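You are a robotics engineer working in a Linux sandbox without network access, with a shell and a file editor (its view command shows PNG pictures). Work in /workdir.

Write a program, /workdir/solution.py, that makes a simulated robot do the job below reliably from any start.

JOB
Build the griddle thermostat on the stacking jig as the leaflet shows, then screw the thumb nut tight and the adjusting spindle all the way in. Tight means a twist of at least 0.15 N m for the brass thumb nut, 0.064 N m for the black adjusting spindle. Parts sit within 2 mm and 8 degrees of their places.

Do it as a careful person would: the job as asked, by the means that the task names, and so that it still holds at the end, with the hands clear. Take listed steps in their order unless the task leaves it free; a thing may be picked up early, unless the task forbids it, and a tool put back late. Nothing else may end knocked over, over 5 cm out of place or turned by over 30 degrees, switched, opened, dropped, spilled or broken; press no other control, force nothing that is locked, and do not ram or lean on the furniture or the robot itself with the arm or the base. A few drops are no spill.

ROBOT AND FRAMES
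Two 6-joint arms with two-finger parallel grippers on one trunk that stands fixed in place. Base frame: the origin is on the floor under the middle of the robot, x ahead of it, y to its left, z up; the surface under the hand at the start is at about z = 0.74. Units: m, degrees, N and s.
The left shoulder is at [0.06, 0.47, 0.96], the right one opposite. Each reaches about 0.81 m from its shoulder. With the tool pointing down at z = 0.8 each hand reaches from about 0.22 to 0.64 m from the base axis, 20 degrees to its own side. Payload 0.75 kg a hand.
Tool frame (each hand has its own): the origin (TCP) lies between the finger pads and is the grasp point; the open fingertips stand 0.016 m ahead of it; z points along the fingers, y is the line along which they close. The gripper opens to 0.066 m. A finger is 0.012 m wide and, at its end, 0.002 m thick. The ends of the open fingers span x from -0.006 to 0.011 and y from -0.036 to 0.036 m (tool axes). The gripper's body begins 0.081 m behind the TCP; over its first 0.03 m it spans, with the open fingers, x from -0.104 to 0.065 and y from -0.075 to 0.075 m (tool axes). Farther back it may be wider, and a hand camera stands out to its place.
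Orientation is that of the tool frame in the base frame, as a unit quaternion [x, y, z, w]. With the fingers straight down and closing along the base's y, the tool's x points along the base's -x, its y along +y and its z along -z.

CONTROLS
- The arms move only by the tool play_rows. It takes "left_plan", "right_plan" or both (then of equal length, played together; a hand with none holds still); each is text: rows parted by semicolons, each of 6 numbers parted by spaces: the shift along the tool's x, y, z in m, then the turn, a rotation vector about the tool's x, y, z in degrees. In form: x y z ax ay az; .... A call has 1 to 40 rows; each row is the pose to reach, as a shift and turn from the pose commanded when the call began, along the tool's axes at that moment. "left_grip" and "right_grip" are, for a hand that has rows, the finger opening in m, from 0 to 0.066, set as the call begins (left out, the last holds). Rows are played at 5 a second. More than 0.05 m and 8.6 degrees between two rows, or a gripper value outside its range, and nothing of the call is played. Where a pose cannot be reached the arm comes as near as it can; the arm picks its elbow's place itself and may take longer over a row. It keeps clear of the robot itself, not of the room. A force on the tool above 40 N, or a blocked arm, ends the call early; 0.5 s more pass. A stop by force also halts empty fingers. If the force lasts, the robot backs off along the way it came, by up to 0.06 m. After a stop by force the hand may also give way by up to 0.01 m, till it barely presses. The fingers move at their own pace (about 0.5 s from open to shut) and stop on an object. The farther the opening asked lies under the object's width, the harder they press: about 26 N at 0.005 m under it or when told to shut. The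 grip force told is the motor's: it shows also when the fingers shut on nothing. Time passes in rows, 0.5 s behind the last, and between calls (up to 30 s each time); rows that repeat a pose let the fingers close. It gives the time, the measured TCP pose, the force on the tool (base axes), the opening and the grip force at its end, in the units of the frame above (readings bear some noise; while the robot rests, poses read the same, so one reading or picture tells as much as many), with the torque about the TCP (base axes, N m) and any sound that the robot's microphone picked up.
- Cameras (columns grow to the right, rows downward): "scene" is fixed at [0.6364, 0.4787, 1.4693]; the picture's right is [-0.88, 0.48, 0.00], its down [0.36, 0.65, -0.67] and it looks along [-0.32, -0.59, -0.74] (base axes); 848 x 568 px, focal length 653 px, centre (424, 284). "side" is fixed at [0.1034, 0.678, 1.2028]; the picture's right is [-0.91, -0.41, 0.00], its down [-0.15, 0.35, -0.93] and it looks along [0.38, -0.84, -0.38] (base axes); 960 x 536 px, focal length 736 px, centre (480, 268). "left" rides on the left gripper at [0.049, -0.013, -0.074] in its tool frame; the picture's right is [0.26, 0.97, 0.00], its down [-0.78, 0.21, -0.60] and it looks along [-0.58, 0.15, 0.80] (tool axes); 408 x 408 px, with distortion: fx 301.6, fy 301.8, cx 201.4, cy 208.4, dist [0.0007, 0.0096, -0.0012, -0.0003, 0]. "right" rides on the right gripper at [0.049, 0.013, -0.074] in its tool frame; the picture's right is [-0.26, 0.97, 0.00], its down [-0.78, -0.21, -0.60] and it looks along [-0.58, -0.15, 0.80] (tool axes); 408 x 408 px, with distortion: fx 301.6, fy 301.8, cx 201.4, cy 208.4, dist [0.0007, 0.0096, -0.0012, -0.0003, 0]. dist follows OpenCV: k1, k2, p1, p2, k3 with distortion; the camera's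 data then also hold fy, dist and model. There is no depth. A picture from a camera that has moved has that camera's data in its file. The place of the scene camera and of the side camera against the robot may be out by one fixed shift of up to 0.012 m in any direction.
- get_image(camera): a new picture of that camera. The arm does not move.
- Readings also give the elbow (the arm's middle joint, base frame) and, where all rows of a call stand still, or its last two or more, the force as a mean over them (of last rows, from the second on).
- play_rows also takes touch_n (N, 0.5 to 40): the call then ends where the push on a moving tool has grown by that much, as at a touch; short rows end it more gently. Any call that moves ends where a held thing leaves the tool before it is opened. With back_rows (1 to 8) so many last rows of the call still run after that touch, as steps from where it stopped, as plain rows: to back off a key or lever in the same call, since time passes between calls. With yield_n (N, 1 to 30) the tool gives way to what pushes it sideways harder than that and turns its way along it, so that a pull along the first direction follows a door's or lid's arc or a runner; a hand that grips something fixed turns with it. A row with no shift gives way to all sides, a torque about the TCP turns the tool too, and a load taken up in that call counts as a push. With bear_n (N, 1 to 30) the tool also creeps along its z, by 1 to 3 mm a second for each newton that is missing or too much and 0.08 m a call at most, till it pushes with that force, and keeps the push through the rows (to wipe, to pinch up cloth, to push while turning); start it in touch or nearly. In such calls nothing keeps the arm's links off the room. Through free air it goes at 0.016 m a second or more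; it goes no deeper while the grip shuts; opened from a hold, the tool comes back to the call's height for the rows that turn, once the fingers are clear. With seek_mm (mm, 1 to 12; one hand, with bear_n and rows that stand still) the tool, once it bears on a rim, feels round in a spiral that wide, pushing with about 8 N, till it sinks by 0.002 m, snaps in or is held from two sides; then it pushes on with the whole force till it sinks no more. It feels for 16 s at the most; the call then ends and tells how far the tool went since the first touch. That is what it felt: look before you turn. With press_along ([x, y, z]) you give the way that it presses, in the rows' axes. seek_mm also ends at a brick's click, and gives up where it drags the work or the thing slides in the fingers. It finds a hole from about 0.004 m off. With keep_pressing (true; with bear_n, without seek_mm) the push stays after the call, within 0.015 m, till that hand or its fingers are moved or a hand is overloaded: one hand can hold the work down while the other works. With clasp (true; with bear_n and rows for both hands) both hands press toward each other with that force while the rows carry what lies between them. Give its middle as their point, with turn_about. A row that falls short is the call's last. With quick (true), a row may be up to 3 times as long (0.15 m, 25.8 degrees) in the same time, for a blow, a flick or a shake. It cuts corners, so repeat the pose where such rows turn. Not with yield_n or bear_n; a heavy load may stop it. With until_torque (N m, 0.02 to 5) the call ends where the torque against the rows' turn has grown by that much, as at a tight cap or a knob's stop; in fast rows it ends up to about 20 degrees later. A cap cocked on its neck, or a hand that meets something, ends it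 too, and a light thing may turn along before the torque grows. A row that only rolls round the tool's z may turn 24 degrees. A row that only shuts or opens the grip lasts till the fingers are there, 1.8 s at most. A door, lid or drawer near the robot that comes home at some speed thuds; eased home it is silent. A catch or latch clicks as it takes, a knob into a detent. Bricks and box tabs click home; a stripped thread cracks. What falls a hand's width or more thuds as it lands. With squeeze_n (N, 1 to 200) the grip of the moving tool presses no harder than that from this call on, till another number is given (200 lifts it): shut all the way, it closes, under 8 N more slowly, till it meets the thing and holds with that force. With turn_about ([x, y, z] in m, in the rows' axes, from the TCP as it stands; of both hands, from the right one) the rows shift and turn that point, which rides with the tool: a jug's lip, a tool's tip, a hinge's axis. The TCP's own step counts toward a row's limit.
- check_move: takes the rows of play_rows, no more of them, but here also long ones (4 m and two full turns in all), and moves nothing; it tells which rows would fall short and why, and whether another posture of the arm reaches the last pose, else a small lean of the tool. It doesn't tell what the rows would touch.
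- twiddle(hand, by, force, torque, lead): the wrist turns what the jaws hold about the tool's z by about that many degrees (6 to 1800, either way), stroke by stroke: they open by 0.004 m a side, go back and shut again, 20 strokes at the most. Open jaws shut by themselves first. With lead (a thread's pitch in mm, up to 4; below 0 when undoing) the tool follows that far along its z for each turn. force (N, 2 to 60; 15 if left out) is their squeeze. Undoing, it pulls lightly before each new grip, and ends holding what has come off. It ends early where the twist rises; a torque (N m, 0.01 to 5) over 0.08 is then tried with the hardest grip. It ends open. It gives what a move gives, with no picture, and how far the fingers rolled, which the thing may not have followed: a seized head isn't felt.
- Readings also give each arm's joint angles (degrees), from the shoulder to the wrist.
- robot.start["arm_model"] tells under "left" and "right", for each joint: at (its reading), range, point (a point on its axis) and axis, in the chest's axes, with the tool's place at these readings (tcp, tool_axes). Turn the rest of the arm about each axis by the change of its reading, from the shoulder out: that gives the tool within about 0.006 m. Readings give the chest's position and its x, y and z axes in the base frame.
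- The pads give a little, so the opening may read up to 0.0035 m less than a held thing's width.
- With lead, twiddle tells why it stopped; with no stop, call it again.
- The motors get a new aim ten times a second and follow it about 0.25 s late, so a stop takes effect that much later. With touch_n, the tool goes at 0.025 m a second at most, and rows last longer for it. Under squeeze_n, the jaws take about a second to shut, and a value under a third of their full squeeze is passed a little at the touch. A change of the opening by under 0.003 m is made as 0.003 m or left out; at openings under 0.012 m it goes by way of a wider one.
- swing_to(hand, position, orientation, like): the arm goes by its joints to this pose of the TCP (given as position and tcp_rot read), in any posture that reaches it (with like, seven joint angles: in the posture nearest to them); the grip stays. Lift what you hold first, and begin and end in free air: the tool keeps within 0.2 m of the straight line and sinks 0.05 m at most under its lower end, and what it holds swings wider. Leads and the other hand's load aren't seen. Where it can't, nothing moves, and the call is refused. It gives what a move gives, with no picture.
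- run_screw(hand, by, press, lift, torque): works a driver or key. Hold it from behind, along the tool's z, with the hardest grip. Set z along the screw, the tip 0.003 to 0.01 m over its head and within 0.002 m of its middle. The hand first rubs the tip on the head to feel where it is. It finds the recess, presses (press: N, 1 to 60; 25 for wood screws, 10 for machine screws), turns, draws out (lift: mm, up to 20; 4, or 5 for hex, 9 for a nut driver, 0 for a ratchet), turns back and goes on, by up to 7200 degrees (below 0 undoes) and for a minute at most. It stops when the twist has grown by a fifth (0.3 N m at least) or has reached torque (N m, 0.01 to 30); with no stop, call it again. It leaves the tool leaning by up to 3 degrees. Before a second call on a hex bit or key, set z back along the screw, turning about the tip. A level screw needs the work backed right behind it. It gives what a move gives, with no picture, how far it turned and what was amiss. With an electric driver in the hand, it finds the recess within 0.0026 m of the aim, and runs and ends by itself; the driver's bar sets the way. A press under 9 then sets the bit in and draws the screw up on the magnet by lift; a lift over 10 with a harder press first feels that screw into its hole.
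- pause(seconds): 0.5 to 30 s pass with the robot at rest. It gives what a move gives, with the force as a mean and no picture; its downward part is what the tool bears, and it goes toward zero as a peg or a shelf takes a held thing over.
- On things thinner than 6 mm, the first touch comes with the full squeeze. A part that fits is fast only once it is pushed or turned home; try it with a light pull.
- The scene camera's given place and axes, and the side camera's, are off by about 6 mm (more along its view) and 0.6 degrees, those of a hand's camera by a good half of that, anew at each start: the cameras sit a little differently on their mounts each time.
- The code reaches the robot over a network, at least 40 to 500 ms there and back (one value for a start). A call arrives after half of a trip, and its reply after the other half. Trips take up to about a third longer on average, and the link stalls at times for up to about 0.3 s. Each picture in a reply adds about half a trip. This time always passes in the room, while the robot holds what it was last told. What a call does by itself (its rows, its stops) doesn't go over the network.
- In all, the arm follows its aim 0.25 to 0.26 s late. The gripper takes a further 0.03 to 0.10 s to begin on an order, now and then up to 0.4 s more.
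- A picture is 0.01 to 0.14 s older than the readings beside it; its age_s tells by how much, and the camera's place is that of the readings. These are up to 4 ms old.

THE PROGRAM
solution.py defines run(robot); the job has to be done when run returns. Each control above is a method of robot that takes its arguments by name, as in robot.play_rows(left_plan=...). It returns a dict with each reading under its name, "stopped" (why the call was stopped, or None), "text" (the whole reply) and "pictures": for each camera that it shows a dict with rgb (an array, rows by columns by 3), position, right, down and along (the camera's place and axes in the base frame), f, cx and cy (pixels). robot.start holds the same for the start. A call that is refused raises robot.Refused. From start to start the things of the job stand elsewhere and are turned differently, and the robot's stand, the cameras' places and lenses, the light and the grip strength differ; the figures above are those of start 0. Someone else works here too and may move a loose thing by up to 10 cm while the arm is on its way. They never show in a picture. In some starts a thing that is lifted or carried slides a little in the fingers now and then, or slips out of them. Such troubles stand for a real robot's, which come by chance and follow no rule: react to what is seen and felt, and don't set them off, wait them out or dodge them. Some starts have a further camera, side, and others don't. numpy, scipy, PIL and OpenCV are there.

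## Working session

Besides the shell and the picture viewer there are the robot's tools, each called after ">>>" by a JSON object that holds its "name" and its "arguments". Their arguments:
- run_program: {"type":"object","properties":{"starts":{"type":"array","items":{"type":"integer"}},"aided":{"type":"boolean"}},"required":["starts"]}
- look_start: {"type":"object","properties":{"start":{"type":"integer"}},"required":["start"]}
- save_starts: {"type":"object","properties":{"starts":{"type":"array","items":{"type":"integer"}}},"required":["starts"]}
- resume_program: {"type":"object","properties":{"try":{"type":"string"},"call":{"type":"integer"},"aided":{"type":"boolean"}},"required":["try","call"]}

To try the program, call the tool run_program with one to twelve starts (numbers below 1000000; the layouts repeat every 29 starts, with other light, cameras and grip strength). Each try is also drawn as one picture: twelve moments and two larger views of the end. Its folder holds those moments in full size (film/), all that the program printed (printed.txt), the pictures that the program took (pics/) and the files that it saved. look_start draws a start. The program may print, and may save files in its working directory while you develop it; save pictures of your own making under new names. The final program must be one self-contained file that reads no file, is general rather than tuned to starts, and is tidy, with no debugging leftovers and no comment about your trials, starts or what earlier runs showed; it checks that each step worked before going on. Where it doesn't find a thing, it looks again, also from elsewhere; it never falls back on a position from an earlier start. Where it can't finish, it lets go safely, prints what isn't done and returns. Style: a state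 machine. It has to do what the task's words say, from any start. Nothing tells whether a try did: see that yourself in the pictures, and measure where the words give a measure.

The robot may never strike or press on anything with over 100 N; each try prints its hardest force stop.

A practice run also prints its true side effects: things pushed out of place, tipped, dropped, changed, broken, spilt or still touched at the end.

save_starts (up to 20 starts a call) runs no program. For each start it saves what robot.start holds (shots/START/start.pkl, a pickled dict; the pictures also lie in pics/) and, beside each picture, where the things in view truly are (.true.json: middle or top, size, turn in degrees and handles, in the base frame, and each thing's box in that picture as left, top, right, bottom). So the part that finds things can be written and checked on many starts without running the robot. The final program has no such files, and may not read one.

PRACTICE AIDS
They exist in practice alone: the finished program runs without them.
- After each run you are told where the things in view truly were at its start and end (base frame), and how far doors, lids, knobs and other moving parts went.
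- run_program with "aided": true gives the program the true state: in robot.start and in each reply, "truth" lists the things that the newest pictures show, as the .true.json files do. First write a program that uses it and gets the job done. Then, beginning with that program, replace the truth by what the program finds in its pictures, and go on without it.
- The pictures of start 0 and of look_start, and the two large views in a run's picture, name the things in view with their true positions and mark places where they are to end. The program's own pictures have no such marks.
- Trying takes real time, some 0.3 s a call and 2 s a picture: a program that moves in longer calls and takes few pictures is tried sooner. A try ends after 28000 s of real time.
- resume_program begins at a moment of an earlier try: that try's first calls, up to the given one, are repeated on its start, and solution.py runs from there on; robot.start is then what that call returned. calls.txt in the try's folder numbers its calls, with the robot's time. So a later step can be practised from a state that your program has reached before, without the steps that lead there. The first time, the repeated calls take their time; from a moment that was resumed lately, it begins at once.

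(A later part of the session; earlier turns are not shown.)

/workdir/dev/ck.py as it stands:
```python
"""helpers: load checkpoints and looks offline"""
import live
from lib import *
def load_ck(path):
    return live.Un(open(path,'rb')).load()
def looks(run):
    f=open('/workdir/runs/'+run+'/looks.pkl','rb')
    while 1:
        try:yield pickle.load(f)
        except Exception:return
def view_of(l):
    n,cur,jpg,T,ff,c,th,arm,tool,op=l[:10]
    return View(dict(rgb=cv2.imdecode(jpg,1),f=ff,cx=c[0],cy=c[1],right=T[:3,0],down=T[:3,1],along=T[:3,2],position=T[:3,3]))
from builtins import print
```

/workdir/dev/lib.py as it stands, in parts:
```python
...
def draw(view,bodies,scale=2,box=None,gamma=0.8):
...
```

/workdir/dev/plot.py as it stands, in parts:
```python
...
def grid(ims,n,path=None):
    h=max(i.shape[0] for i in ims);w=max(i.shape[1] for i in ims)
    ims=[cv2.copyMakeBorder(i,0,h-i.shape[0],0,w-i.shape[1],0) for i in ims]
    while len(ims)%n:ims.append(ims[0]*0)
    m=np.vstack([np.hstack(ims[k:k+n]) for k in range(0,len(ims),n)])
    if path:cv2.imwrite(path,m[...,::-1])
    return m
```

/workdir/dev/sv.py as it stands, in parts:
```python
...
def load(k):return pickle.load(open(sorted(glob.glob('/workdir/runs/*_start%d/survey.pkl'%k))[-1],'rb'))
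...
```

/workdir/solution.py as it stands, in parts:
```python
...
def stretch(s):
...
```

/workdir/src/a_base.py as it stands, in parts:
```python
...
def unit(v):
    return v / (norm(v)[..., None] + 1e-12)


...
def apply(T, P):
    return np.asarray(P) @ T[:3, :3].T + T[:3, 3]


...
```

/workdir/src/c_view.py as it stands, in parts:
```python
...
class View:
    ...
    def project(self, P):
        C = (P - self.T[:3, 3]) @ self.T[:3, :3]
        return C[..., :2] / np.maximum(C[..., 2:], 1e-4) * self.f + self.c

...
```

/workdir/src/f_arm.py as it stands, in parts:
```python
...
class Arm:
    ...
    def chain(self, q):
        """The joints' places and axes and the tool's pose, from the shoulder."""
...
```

>>> {"name": "run_program", "arguments": {"starts": [29,30,1]}}

```text
start 29: the program ran to its end; ended at 220 s after 105 calls; force stops 0; side effects: none; picture: runs/025_start29/film.png
truly, at the start (base frame, m): stud bracket middle [0.36, -0.109, 0.762], turned -14.0 degrees; grey bimetal strip middle [0.43, 0.177, 0.762], turned -90.0 degrees; brown ceramic tube middle [0.395, -0.013, 0.753], turned -175.0 degrees; white ceramic ring middle [0.549, -0.11, 0.744], turned 30.0 degrees; brass contact spring middle [0.472, 0.184, 0.762], turned -90.0 degrees; white ceramic ring middle [0.366, -0.159, 0.744], turned 169.0 degrees; copper contact spring middle [0.319, 0.043, 0.746], turned 100.0 degrees; white ceramic ring middle [0.385, -0.309, 0.744], turned -8.0 degrees; steel top bridge middle [0.456, -0.235, 0.763], turned -88.0 degrees; brass thumb nut middle [0.587, -0.242, 0.746], turned -34.0 degrees; black adjusting spindle middle [0.528, 0.043, 0.749], turned 97.0 degrees; leaflet middle [0.712, 0.025, 0.873], turned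 -89.0 degrees
truly, at the end (base frame, m): stud bracket middle [0.36, -0.109, 0.762], turned -14.0 degrees; grey bimetal strip middle [0.43, 0.177, 0.762], turned -90.0 degrees; brown ceramic tube middle [0.395, -0.013, 0.753], turned -175.0 degrees; white ceramic ring middle [0.549, -0.11, 0.744], turned 30.0 degrees; brass contact spring middle [0.472, 0.184, 0.762], turned -90.0 degrees; white ceramic ring middle [0.366, -0.159, 0.744], turned 169.0 degrees; copper contact spring middle [0.319, 0.043, 0.746], turned 100.0 degrees; white ceramic ring middle [0.385, -0.309, 0.744], turned -8.0 degrees; steel top bridge middle [0.456, -0.235, 0.763], turned -88.0 degrees; brass thumb nut middle [0.587, -0.242, 0.746], turned -34.0 degrees; black adjusting spindle middle [0.528, 0.043, 0.749], turned 97.0 degrees; leaflet middle [0.712, 0.025, 0.873], turned -89.0 degrees
left ['bracket', 'bimetal', 'tube', 'ring', 'brass', 'ring', 'copper', 'ring', 'bridge', 'nut', 'spindle'] n 105 cpu 23 repeats {}

start 30: the program ran to its end; ended at 237 s after 119 calls; force stops 0; side effects: none; picture: runs/025_start30/film.png
truly, at the start (base frame, m): stud bracket middle [0.507, -0.122, 0.762], turned -155.0 degrees; grey bimetal strip middle [0.43, 0.177, 0.762], turned -90.0 degrees; brown ceramic tube middle [0.427, 0.052, 0.753], turned 12.0 degrees; white ceramic ring middle [0.475, 0.071, 0.744], turned 49.0 degrees; brass contact spring middle [0.472, 0.184, 0.762], turned -90.0 degrees; white ceramic ring middle [0.364, -0.276, 0.744], turned 97.0 degrees; copper contact spring middle [0.31, 0.068, 0.746], turned 100.0 degrees; white ceramic ring middle [0.586, -0.061, 0.744], turned -68.0 degrees; steel top bridge middle [0.475, -0.23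, 0.763], turned -69.0 degrees; brass thumb nut middle [0.217, -0.056, 0.746], turned -111.0 degrees; black adjusting spindle middle [0.349, -0.04, 0.749], turned -94.0 degrees
truly, at the end (base frame, m): stud bracket middle [0.507, -0.122, 0.762], turned -155.0 degrees; grey bimetal strip middle [0.43, 0.177, 0.762], turned -90.0 degrees; brown ceramic tube middle [0.427, 0.052, 0.753], turned 12.0 degrees; white ceramic ring middle [0.475, 0.071, 0.744], turned 49.0 degrees; brass contact spring middle [0.472, 0.184, 0.762], turned -90.0 degrees; white ceramic ring middle [0.364, -0.276, 0.744], turned 97.0 degrees; copper contact spring middle [0.31, 0.068, 0.746], turned 100.0 degrees; white ceramic ring middle [0.586, -0.061, 0.744], turned -68.0 degrees; steel top bridge middle [0.475, -0.23, 0.763], turned -69.0 degrees; brass thumb nut middle [0.217, -0.056, 0.746], turned -111.0 degrees; black adjusting spindle middle [0.349, -0.04, 0.749], turned -94.0 degrees; leaflet middle [0.742, -0.035, 0.873], turned -84.0 degrees
left ['bracket', 'bimetal', 'tube', 'ring', 'brass', 'ring', 'copper', 'ring', 'bridge', 'nut', 'spindle'] n 119 cpu 24 repeats {}

start 1: the program ran to its end; ended at 205 s after 119 calls; force stops 0; side effects: none; picture: runs/025_start1/film.png
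truly, at the start (base frame, m): stud bracket middle [0.507, -0.122, 0.762], turned -155.0 degrees; grey bimetal strip middle [0.43, 0.177, 0.762], turned -90.0 degrees; brown ceramic tube middle [0.427, 0.052, 0.753], turned 12.0 degrees; white ceramic ring middle [0.475, 0.071, 0.744], turned 49.0 degrees; brass contact spring middle [0.472, 0.184, 0.762], turned -90.0 degrees; white ceramic ring middle [0.364, -0.276, 0.744], turned 97.0 degrees; copper contact spring middle [0.31, 0.068, 0.746], turned 100.0 degrees; white ceramic ring middle [0.586, -0.06, 0.744], turned -68.0 degrees; steel top bridge middle [0.475, -0.23, 0.763], turned -69.0 degrees; brass thumb nut middle [0.217, -0.056, 0.746], turned -111.0 degrees; black adjusting spindle middle [0.349, -0.04, 0.749], turned -93.0 degrees
truly, at the end (base frame, m): stud bracket middle [0.507, -0.122, 0.762], turned -155.0 degrees; grey bimetal strip middle [0.43, 0.177, 0.762], turned -90.0 degrees; brown ceramic tube middle [0.427, 0.052, 0.753], turned 12.0 degrees; white ceramic ring middle [0.475, 0.071, 0.744], turned 49.0 degrees; brass contact spring middle [0.472, 0.184, 0.762], turned -90.0 degrees; white ceramic ring middle [0.364, -0.276, 0.744], turned 97.0 degrees; copper contact spring middle [0.31, 0.068, 0.746], turned 100.0 degrees; white ceramic ring middle [0.586, -0.06, 0.744], turned -68.0 degrees; steel top bridge middle [0.475, -0.23, 0.763], turned -69.0 degrees; brass thumb nut middle [0.217, -0.056, 0.746], turned -111.0 degrees; black adjusting spindle middle [0.349, -0.04, 0.749], turned -93.0 degrees; leaflet middle [0.742, -0.034, 0.873], turned -84.0 degrees
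left ['bracket', 'bimetal', 'tube', 'ring', 'brass', 'ring', 'copper', 'ring', 'bridge', 'nut', 'spindle'] n 119 cpu 21 repeats {}
```

```bash
cd /workdir && for s in 29 30 1; do echo $s; grep "^S" runs/025_start$s/log.txt; done
```

```text
29
S left [49.5 37.4 68.9 -4.9 48.0 -172.2] [ 0.16  0.34  0.02  0.09  0.03 -0.04] 0.83
S left [49.5 45.6 53.9 -4.8 60.1 -172.3] [ 0.23  0.36  0.21 -0.1   0.11  0.06] 0.85
S left [49.5 51.4 43.2 -4.7 67.6 -172.3] [ 0.32  0.39  0.17 -0.05 -0.05  0.04] 0.86
S left [49.5 54.2 37.8 -4.7 71.5 -172.3] [ 0.08  0.31 -0.05 -0.08  0.15  0.03] 0.85
S left [49.5 56.5 33.6 -4.7 74.3 -172.4] [-0.23  0.79 -0.17 -0.14  0.15  0.16] 0.84
S left [49.5 58.7 29.1 -4.8 77.2 -172.3] [-0.35  0.67 -0.06 -0.14  0.08  0.13] 0.86
S left [49.5 59.2 28.0 -4.7 77.9 -172.4] [-0.2   0.75 -0.08 -0.17  0.11  0.22] 0.86
S left [49.5 60.7 25.1 -4.9 79.6 -172.5] [-0.52  0.49 -0.22 -0.16  0.11  0.24] 0.84
S left [49.5 60.7 25.1 -4.8 79.5 -172.5] [-0.48  0.58 -0.32 -0.16  0.14  0.23] 0.84
S left [49.5 63.1 21.1 -4.6 82.2 -172.5] [-0.65  0.62 -0.31 -0.19  0.22  0.27] 0.85
S left [49.4 63.9 19.4 -4.5 83.1 -172.6] [-0.18 -0.27 -0.35 -0.13  0.13  0.27] 0.85
S left [49.5 60.3 25.6 -4.9 79.3 -172.5] [ 0.04  0.56 -0.   -0.15  0.14  0.25] 0.83
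S left [49.5 58.0 30.1 -4.6 76.5 -172.4] [ 0.08  0.91  0.22 -0.15  0.13  0.13] 0.86
S left [49.5 53.8 38.3 -4.8 71.2 -172.3] [ 0.37  0.74  0.   -0.13  0.09  0.09] 0.87
S left [49.5 48.7 48.1 -4.8 64.2 -172.3] [ 0.18  0.59  0.16 -0.12  0.09  0.06] 0.86
S right [46.0 37.3 68.6 0.1 53.0 -17.1] [-0.75  0.15  0.74 -0.22 -0.06  0.04] 0.80
S right [46.0 45.6 53.6 0.0 65.0 -16.7] [-0.72  0.48  0.91 -0.25 -0.11  0.03] 0.84
S right [46.0 51.1 43.1 -0.0 72.9 -16.7] [-0.83  0.2   0.83 -0.24 -0.05  0.03] 0.84
S right [46.0 53.8 38.0 0.1 76.3 -16.7] [-1.14  0.06  0.43 -0.21 -0.04  0.03] 0.84
S right [46.0 55.6 34.5 -0.1 78.6 -16.7] [-1.49  0.36  0.23 -0.18 -0.    0.02] 0.86
S right [46.0 57.4 31.1 0.1 80.9 -17.1] [-0.48 -0.48  0.27 -0.22 -0.06  0.07] 0.86
S right [45.9 59.4 27.2 0.2 83.4 -16.8] [ 1.   -1.74  0.88 -0.31 -0.09  0.09] 0.84
S right [46.0 59.9 26.3 -0.2 83.8 -16.8] [ 1.28 -1.6   1.34 -0.29 -0.13  0.05] 0.84
S right [46.0 61.3 23.7 -0.1 85.0 -16.7] [ 2.12 -2.12  1.31 -0.41 -0.08  0.08] 0.81
S right [46.0 62.4 21.9 0.0 86.8 -16.7] [ 3.34 -3.34  1.38 -0.3  -0.15  0.15] 0.83
S right [46.0 62.8 20.3 0.1 87.4 -17.0] [ 3.55 -3.59  1.83 -0.34 -0.09  0.13] 0.83
S right [45.7 59.0 27.8 0.1 82.9 -16.7] [ 0.63 -1.15  1.22 -0.28 -0.12  0.12] 0.84
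S right [46.0 57.1 31.7 -0.2 80.6 -16.9] [-0.64 -0.19  0.69 -0.19 -0.08  0.1 ] 0.84
S right [45.9 53.8 38.1 0.2 76.3 -16.5] [-0.67  0.24  0.83 -0.23 -0.12 -0.  ] 0.84
S right [45.9 48.4 48.5 0.0 68.7 -17.1] [-0.57  0.15  0.57 -0.2  -0.06  0.01] 0.84
30
S left [48.2 35.9 70.6 2.2 44.4 18.5] [-0.2   0.48  0.29 -0.24 -0.03 -0.17] 0.72
S left [48.1 44.0 55.8 2.2 56.8 18.9] [-0.64 -0.04 -0.11 -0.19 -0.3  -0.19] 0.77
S left [48.1 49.5 45.3 2.0 64.2 18.9] [-0.22  0.64 -0.49 -0.42 -0.12 -0.2 ] 0.75
S left [48.1 51.6 40.4 2.2 68.3 18.9] [-1.26  0.26  0.07 -0.3  -0.07 -0.12] 0.75
S left [48.1 53.7 37.5 2.1 70.1 18.8] [-1.95 -0.26  0.17 -0.23 -0.03 -0.06] 0.78
S left [48.1 54.9 35.4 2.1 71.4 18.9] [-2.86 -0.    0.19 -0.44 -0.13 -0.16] 0.74
S left [48.1 55.9 33.5 2.2 72.7 18.9] [-3.42 -0.5   0.55 -0.37 -0.07 -0.08] 0.75
S left [48.1 56.8 31.6 2.2 73.9 18.9] [-3.96 -1.01  0.5  -0.37 -0.03 -0.04] 0.77
S left [48.0 58.4 28.5 2.2 75.7 18.9] [-5.58 -1.11  0.72 -0.54 -0.15 -0.05] 0.77
S left [48.0 58.5 28.4 2.2 75.7 18.9] [-5.38 -1.34  0.66 -0.42 -0.04 -0.01] 0.78
S left [48.1 60.2 24.8 2.0 78.2 19.0] [-6.36 -1.74  0.83 -0.47  0.04  0.01] 0.79
S left [48.1 61.5 22.3 2.3 79.7 18.8] [-7.58 -2.3   0.95 -0.51 -0.05  0.04] 0.78
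S left [48.1 62.8 19.8 2.0 80.8 19.2] [-8.38 -2.06  1.04 -0.66  0.13  0.03] 0.76
S left [48.1 59.8 25.3 2.3 77.9 18.9] [-6.2  -1.18  0.71 -0.64  0.12 -0.01] 0.77
S left [48.1 58.9 27.2 2.0 76.9 19.0] [-5.72 -1.55  0.5  -0.49 -0.12 -0.03] 0.78
S left [48.2 56.2 32.5 2.1 73.4 19.0] [-3.51 -0.58 -0.05 -0.42 -0.02 -0.08] 0.77
S left [48.1 54.9 35.1 2.3 71.6 18.8] [-2.71 -0.3  -0.05 -0.44 -0.03 -0.08] 0.76
S left [48.1 52.0 41.3 2.0 67.4 19.0] [-0.99  0.38 -0.08 -0.43 -0.07 -0.28] 0.76
S left [48.2 46.9 50.6 2.2 60.3 18.8] [-0.66  0.63 -0.3  -0.34 -0.09 -0.25] 0.75
S right [48.1 35.7 72.2 -4.8 47.5 -16.5] [-0.2   0.38  1.2  -0.19  0.02  0.07] 0.84
S right [48.1 43.3 58.1 -4.7 59.3 -16.2] [-0.15  0.31  0.99 -0.18  0.04 -0.  ] 0.83
S right [48.1 48.4 48.8 -4.6 66.3 -16.6] [ 0.46  0.11  0.9  -0.16 -0.01  0.  ] 0.84
S right [48.1 50.8 44.3 -4.6 69.2 -16.6] [ 0.14  0.12  0.57 -0.16  0.04 -0.02] 0.87
S right [48.1 52.2 41.1 -4.6 72.0 -16.6] [-0.06  0.3   0.57 -0.18  0.08 -0.06] 0.83
S right [48.1 53.5 39.0 -4.6 73.1 -16.6] [-0.13  0.33  0.94 -0.22  0.09 -0.09] 0.84
S right [48.1 54.4 37.5 -4.5 74.3 -16.6] [-0.16  0.15  0.57 -0.21  0.1  -0.09] 0.85
S right [48.1 55.6 35.0 -4.6 76.0 -16.6] [-0.09  0.34  0.4  -0.13  0.1  -0.11] 0.86
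S right [48.1 55.8 34.5 -4.5 76.3 -16.5] [-0.21  0.33  0.31 -0.11  0.09 -0.09] 0.86
S right [48.1 57.5 31.5 -4.5 78.1 -17.0] [-0.27  0.16  0.62 -0.13  0.06 -0.09] 0.84
S right [48.1 57.3 31.8 -4.7 78.0 -16.4] [-0.05  0.2   0.87 -0.22  0.02 -0.12] 0.85
S right [48.1 57.9 30.5 -4.4 78.7 -16.9] [-0.34  0.24  0.5  -0.12  0.1  -0.14] 0.86
S right [48.1 58.8 28.8 -4.6 79.6 -16.7] [-0.04  0.17  0.41 -0.16  0.06 -0.13] 0.82
S right [48.1 58.0 30.4 -4.5 78.8 -16.7] [-0.07  0.15  0.67 -0.13  0.07 -0.18] 0.85
S right [48.2 56.3 33.6 -4.5 76.6 -16.6] [-0.08 -0.21  0.99 -0.11  0.07 -0.1 ] 0.85
S right [48.1 55.1 35.8 -4.5 75.4 -16.6] [-0.15  0.11  0.72 -0.15  0.12 -0.06] 0.86
S right [48.1 53.4 39.5 -4.6 72.8 -16.6] [-0.1   0.15  0.61 -0.19  0.09 -0.06] 0.86
S right [48.1 50.8 44.4 -4.5 69.3 -16.6] [ 0.21  0.05  0.84 -0.17  0.02  0.02] 0.85
S right [48.1 45.6 54.0 -4.8 62.2 -16.3] [-0.    0.22  0.87 -0.14  0.06 -0.  ] 0.87
1
S left [48.1 35.8 70.7 2.6 44.3 17.8] [ 0.58 -0.94  1.02  0.08  0.1   0.02] 0.71
S left [48.2 43.8 55.9 1.8 56.8 18.6] [ 0.28 -0.42  0.49  0.02 -0.07 -0.12] 0.73
S left [48.2 49.2 45.8 1.9 64.2 18.6] [ 0.19 -0.48 -0.06 -0.05 -0.09 -0.07] 0.72
S left [48.2 51.9 41.0 1.9 67.5 18.7] [ 0.09 -0.39  0.22 -0.02 -0.17 -0.1 ] 0.72
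S left [48.2 53.3 38.4 2.2 69.2 18.3] [-0.65 -0.21  0.07 -0.13 -0.01 -0.06] 0.73
S left [48.2 55.1 34.9 1.9 71.7 18.5] [-1.98 -0.94  0.47 -0.09 -0.09 -0.05] 0.73
S left [48.2 55.7 33.8 1.8 72.4 18.8] [-2.5  -1.23  0.59 -0.14 -0.02  0.  ] 0.72
S left [48.2 56.5 32.2 2.0 73.3 18.6] [-2.75 -1.37  0.81 -0.03  0.03  0.06] 0.72
S left [48.2 57.5 30.1 1.9 74.6 18.5] [-3.84 -1.76  0.63 -0.25  0.04  0.04] 0.74
S left [48.2 59.0 27.2 1.9 76.6 18.7] [-4.81 -1.85  0.71 -0.41  0.09 -0.03] 0.77
S left [48.2 59.8 25.8 2.0 77.4 18.6] [-5.01 -1.88  0.95 -0.43  0.05  0.03] 0.74
S left [48.2 60.7 23.9 2.0 78.2 18.6] [-5.84 -1.92  0.97 -0.38  0.1   0.07] 0.76
S left [48.2 61.0 23.3 2.0 78.8 18.5] [-6.29 -2.16  1.1  -0.38  0.05  0.14] 0.73
S left [48.2 59.4 26.2 2.0 77.0 18.7] [-5.14 -1.84  0.65 -0.29  0.01  0.03] 0.76
S left [48.2 58.1 28.9 1.8 75.4 18.7] [-4.05 -1.56  0.51 -0.28  0.06 -0.  ] 0.73
S left [48.3 56.3 32.3 2.1 73.3 18.4] [-2.76 -0.93  0.39 -0.3   0.05 -0.06] 0.74
S left [48.2 54.2 36.3 1.8 70.6 18.7] [-1.42 -0.6  -0.03 -0.09  0.04 -0.06] 0.74
S left [48.3 51.7 41.4 1.9 67.5 18.8] [-0.17 -0.18 -0.34 -0.06 -0.14 -0.06] 0.73
S left [48.2 46.4 51.4 1.8 59.8 18.5] [-0.02 -0.52  0.39  0.01 -0.04 -0.08] 0.70
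S right [48.4 36.0 71.8 -5.1 47.9 -15.7] [-0.71  0.35  0.82 -0.15 -0.05  0.15] 0.78
S right [48.4 43.9 57.2 -5.0 59.8 -16.3] [-0.34 -0.01  0.62 -0.09 -0.04  0.07] 0.82
S right [48.4 49.0 47.6 -4.8 67.0 -16.1] [-0.24  0.05  0.44 -0.07 -0.09  0.04] 0.81
S right [48.3 51.2 43.4 -4.8 70.1 -16.5] [-0.25  0.12  0.45 -0.07 -0.05  0.06] 0.81
S right [48.3 53.0 39.9 -4.9 72.7 -16.3] [-0.35  0.19  0.48 -0.07 -0.03  0.05] 0.82
S right [48.3 54.5 37.3 -4.8 74.4 -16.3] [-0.51  0.32  0.67 -0.11 -0.01  0.04] 0.81
S right [48.3 54.9 36.5 -4.8 74.7 -16.4] [-0.8  -0.02  0.58 -0.05  0.04 -0.02] 0.79
S right [48.3 56.4 33.6 -4.8 76.9 -16.4] [-0.4   0.15  0.65 -0.08 -0.05  0.01] 0.80
S right [48.3 56.8 32.8 -4.8 77.2 -16.4] [-0.64  0.33  0.43 -0.09 -0.01 -0.01] 0.80
S right [48.3 58.6 29.2 -4.8 79.7 -16.5] [-0.97  0.21  0.48 -0.03  0.06 -0.1 ] 0.80
S right [48.3 58.3 29.7 -4.9 79.3 -15.9] [-0.52  0.21  1.08 -0.12 -0.02 -0.02] 0.78
S right [48.3 59.3 28.0 -4.8 80.2 -16.5] [-0.89  0.46  0.67 -0.05  0.03 -0.1 ] 0.81
S right [48.3 60.3 26.1 -4.7 81.4 -16.3] [-0.91  0.41  0.56 -0.09 -0.03 -0.15] 0.78
S right [48.3 59.0 28.4 -5.0 80.1 -16.6] [-0.32  0.1   0.48 -0.09 -0.07 -0.1 ] 0.81
S right [48.3 58.1 30.3 -4.9 78.9 -16.3] [-0.41  0.12  0.75 -0.02 -0.02 -0.03] 0.80
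S right [48.3 55.7 34.9 -4.9 75.8 -16.4] [-0.47  0.12  0.67 -0.03  0.05 -0.01] 0.80
S right [48.3 54.4 37.3 -4.9 74.4 -16.4] [-0.31  0.13  0.4  -0.03 -0.01 -0.03] 0.79
S right [48.3 51.5 43.3 -4.9 70.3 -16.2] [-0.44  0.13  0.54 -0.1   0.04  0.06] 0.81
S right [48.3 46.4 52.9 -4.8 63.3 -16.1] [-0.46 -0.04  0.49 -0.09  0.01  0.11] 0.81
```

```bash
cd /workdir/dev && export OPENBLAS_NUM_THREADS=1
cat > t23.py <<'E'
from ck import *
from scipy.optimize import least_squares
job,_=load_ck('/workdir/runs/024_start29/ck92_thread.pkl')
for st in(29,30,1):
    D=pickle.load(open(f'/workdir/runs/025_start{st}/stretch.pkl','rb'))
    for a in job.arms:
        rows=[r for r in D if r[0]==a.name]
        d=np.array([gap(r[3],r[4])[:3] for r in rows])*1e3;b=np.array([r[1][2] for r in rows])-ELBOW_SET
        R=np.array([unit(a.chain(r[1])[0][4]) for r in rows])
        def model(x,cap=8,second=1):
            e=x[:3];db=-(R@e)/(303*np.sin(b/2));k=np.minimum(1,cap*DEG/np.abs(db))
            return (k-1)[:,None]*e-second*R*(75.75*(k*db)**2)[:,None]+x[3:6]
        for kw in(dict(),dict(second=0),dict(cap=7),dict(cap=9)):
            best=min((least_squares(lambda x:np.r_[(model(x,**kw)-d).ravel(),x[:3]*.02],np.r_[s*R[0]*9,0,0,0]) for s in(-1,1)),key=lambda r:r.cost)
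            print(st,a.name,kw,best.x,'rms %.2f'%np.sqrt(2*best.cost/d.size))
E
python3 t23.py
```

```text
29 left {} [0.06 5.4  0.76 0.68 0.11 0.07] rms 0.16
29 left {'second': 0} [ 5.47  0.29  2.3   0.41  0.42 -0.02] rms 0.24
29 left {'cap': 7} [0.84 5.36 0.99 0.6  0.2  0.04] rms 0.16
29 left {'cap': 9} [-0.6   5.57  0.56  0.77  0.    0.1 ] rms 0.18
29 right {} [-10.03  -1.68  -1.86  -0.23   0.16   0.79] rms 0.22
29 right {'second': 0} [-9.94 -1.01 -1.81 -0.76 -0.51  0.61] rms 0.22
29 right {'cap': 7} [-9.33 -1.06 -1.67 -0.32  0.08  0.76] rms 0.25
29 right {'cap': 9} [-10.72  -2.25  -2.05  -0.09   0.28   0.82] rms 0.22
30 left {} [10.22 -5.22 -1.77  0.37  0.01  0.17] rms 0.23
30 left {'second': 0} [10.48 -5.65 -1.6  -0.18  0.73 -0.09] rms 0.24
30 left {'cap': 7} [ 9.71 -4.83 -1.79  0.38  0.15  0.05] rms 0.21
30 left {'cap': 9} [10.62 -5.53 -1.75  0.32 -0.1   0.29] rms 0.30
30 right {} [ 2.04  2.22  0.73 -0.08  0.2   0.75] rms 0.18
30 right {'second': 0} [ 3.02  4.01  8.76 -0.18  0.08  0.73] rms 0.18
30 right {'cap': 7} [ 2.04  2.22  0.73 -0.08  0.2   0.75] rms 0.18
30 right {'cap': 9} [ 2.04  2.22  0.73 -0.08  0.2   0.75] rms 0.18
1 left {} [ 9.4  -5.58 -1.48  0.28 -1.04  0.46] rms 0.21
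1 left {'second': 0} [ 9.67 -6.11 -1.21 -0.22 -0.39  0.22] rms 0.23
1 left {'cap': 7} [ 8.81 -5.14 -1.48  0.22 -0.89  0.37] rms 0.21
1 left {'cap': 9} [ 9.93 -5.98 -1.5   0.33 -1.18  0.56] rms 0.26
1 right {} [ 2.05  2.17  0.02 -0.36 -0.14  0.63] rms 0.17
1 right {'second': 0} [ 5.81  3.16  0.71 -0.44 -0.24  0.6 ] rms 0.17
1 right {'cap': 7} [ 2.05  2.17  0.02 -0.36 -0.14  0.63] rms 0.17
1 right {'cap': 9} [ 2.05  2.17  0.02 -0.36 -0.14  0.63] rms 0.17
```

```bash
cd /workdir && awk '/== screw/{f++} f>=1' runs/024_start30/log.txt | grep -E "STROKE|stop|!!|CHECK|==" | cut -c1-150 | awk '/STROKE/{printf "%s:%s ", $2,$4; next}{print ""; print}' | cut -c1-900; cat runs/024_start30/printed.txt | tail -5
```

```text
== screw n457 t1019 cpu75 nut nut
0:38.24 1:37.89 2:37.78 3:37.44 4:37.10 5:36.74 6:36.39 7:36.05 8:35.71 9:35.37 10:35.03 11:34.71 12:34.36 13:34.02 14:33.65 15:33.31 16:32.96 17:32.92 
   !! n508 stopped in row 21 (left hand): the torque grew by the amount asked; the commanded pose is now the measured one ['stopped in row 21 (left ha

stop stopped in row 21 (left hand): the torque grew by the amount asked; the commanded pose is now the measured one
18:32.71 
   !! n511 stopped in row 9 (left hand): the torque grew by the amount asked; the commanded pose is now the measured one ['stopped in row 9 (left hand

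stop stopped in row 9 (left hand): the torque grew by the amount asked; the commanded pose is now the measured one
19:32.67 20:32.70 
== choose n518 t1339 cpu78 spindle nut

== locate n518 t1339 cpu78 spindle spindle

== plan n522 t1347 cpu79 spindle spindle

== pick n522 t1347 cpu80 spindle spindle

== route n532 t1366 cpu80 spindle spindle

== thread n532 t1366 cpu80 spindle spindle

== lower n545 t1391 cpu81 spindle spindle

== check n550 t1398 cpu81 spindle spindle

CHECK spindle match 0.86 [ 0.05  0.06 -2.34 -0.45  0.23 -0.35]

== screw n553 t1404 cpu82 spindle spindle
0:30.65 1:30.26 2:29.75 3:29.36 4:28.96 5:28.63 6:28.24 7:27.85 8:27.44 9:27.05 10:26.66 11:26.28 12:25.88 13:25.49 14:25.15 15:24.75 16:24.36 17:24.86 18:24.47 19:24.07 20:24.67 21:24.28 22:23.88 23:24.71 24:24.32 25:23.93 26:24.68 27:24.29 28:23.90 29:24.73 30:24.34 31:23.94 32:24.77 33:24.38 34:23.99 35:24.71 
   !! n647 stopped in row 15 (right hand): the torque grew by the amount asked; the commanded pose is now the measured one ['stopped in row 15 (right 

stop stopped in row 15 (right hand): the torque grew by the amount asked; the commanded pose is now the measured one
36:24.57 37:24.18 38:24.85 39:24.45 40:24.06 41:24.86 42:24.46 43:24.07 44:24.76 45:24.37 46:23.98 47:24.81 48:24.42 49:24.03 50:24.83 51:24.43 52:24.04 53:24.84 54:24.45 55:24.06 56:24.83 57:24.44 58:24.04 59:24.81 60:24.41 61:24.02 62:24.83 63:24.44 64:24.05 65:24.94 66:24.55 67:24.16 68:24.93 
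   !! n725 stopped in row 15 (right hand): the torque grew by the amount asked; the commanded pose is now the measured one ['stopped in row 15 (right 

stop stopped in row 15 (right hand): the torque grew by the amount asked; the commanded pose is now the measured one
69:24.79 70:24.40 
== choose n731 t2647 cpu91  spindle

== finish n731 t2647 cpu91  spindle
left [] n 732 cpu 91 repeats {}
```

```bash
cd /workdir && ls runs/024_start30/film | tail -4; grep "look" runs/024_start30/log.txt | tail -2 | cut -c1-200; grep -h -A12 '"black adj' shots/0/pics/000_scene.true.json | tr -d ' \n' | cut -c1-600; python3 - <<'E'
import json
for t in json.load(open('/workdir/shots/0/pics/000_scene.true.json'))['things']:
    if 'spindle' in t['name'] or 'bridge' in t['name']:print(t)
E
```

```text
08_1404s.png
09_1737s.png
10_2149s.png
11_2655s.png
    look 266 r cam [0.2 -0.1 -0.2 0.1 0.0 -0.0] part [0.0 -0.0 1.2 -0.0 0.0 0.0] brack 0.22 bimet 0.29 *spind 0.71
    look 267 r cam [0.2 -0.2 -0.3 0.0 0.0 0.0] part [0.0 -0.0 1.2 -0.0 0.0 -0.0] brack 0.23 bimet 0.20 *spind 0.70
{"time_s":0.0,"things":[{"name":"studbracket","centre":[0.36,-0.109,0.762],"size":[0.092,0.024,0.044],"yaw":-14.0,"tilt":0,"foot_top_z":[0.74,0.784],"box":[379,266,443,300]},{"name":"greybimetalstrip","centre":[0.43,0.177,0.762],"size":[0.06,0.019,0.009],"yaw":-90.0,"tilt":0,"foot_top_z":[0.757,0.766],"box":[453,435,489,480]},{"name":"brownceramictube","centre":[0.395,-0.013,0.753],"size":[0.012,0.011,0.026],"yaw":-175.0,"tilt":0,"foot_top_z":[0.74,0.766],"box":[417,328,426,346]},{"name":"whiteceramicring","centre":[0.549,-0.11,0.744],"size":[0.022,0.021,0.008],"yaw":30.0,"tilt":0,"foot_top_z"
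{'name': 'steel top bridge', 'centre': [0.456, -0.235, 0.763], 'size': [0.076, 0.019, 0.012], 'yaw': -88.0, 'tilt': 0, 'foot_top_z': [0.757, 0.769], 'box': [304, 233, 333, 266]}
{'name': 'black adjusting spindle', 'centre': [0.528, 0.043, 0.749], 'size': [0.026, 0.025, 0.036], 'yaw': 97.0, 'tilt': 67, 'foot_top_z': [0.73, 0.767], 'box': [332, 401, 363, 424]}
```

```bash
cd /workdir/dev && export OPENBLAS_NUM_THREADS=1 && cat > t23.py <<'E'
from ck import *
Ls=list(looks('024_start30'))
c=[l for l in Ls if l[1]=='check'][-1];print(c[0])
ims=[]
for l in(c,Ls[-1]):
    v=view_of(l);sp=[T for k,T in l[6] if k=='spindle'][0];u=v.project(apply(sp,[0,0,.018]))
    B=[(SHAPES[k],P) for k,P in l[6] if k!='leaflet']
    ims+=[draw(v,[],4,(*u,70)),draw(v,B,4,(*u,70))]
    print([(k,np.round((T[2,3]-.754)*1e3,1)) for k,T in l[6]])
grid(ims,2,'/workdir/v/a.png')
E
python3 t23.py
```

```text
242
[('jig', np.float64(0.2)), ('leaflet', np.float64(-13.5)), ('rack', np.float64(-13.5)), ('tray', np.float64(-13.6)), ('bracket', np.float64(0.4)), ('bimetal', np.float64(3.2)), ('tube', np.float64(4.0)), ('ring', np.float64(4.1)), ('brass', np.float64(12.3)), ('ring', np.float64(13.4)), ('copper', np.float64(21.5)), ('ring', np.float64(22.5)), ('bridge', np.float64(30.4)), ('nut', np.float64(32.8)), ('spindle', np.float64(33.4))]
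[('jig', np.float64(0.2)), ('leaflet', np.float64(-13.5)), ('rack', np.float64(-13.6)), ('tray', np.float64(-13.6)), ('bracket', np.float64(0.4)), ('bimetal', np.float64(3.2)), ('tube', np.float64(4.0)), ('ring', np.float64(4.1)), ('brass', np.float64(12.4)), ('ring', np.float64(13.5)), ('copper', np.float64(21.5)), ('ring', np.float64(22.7)), ('bridge', np.float64(30.4)), ('nut', np.float64(32.8)), ('spindle', np.float64(25.1))]
```

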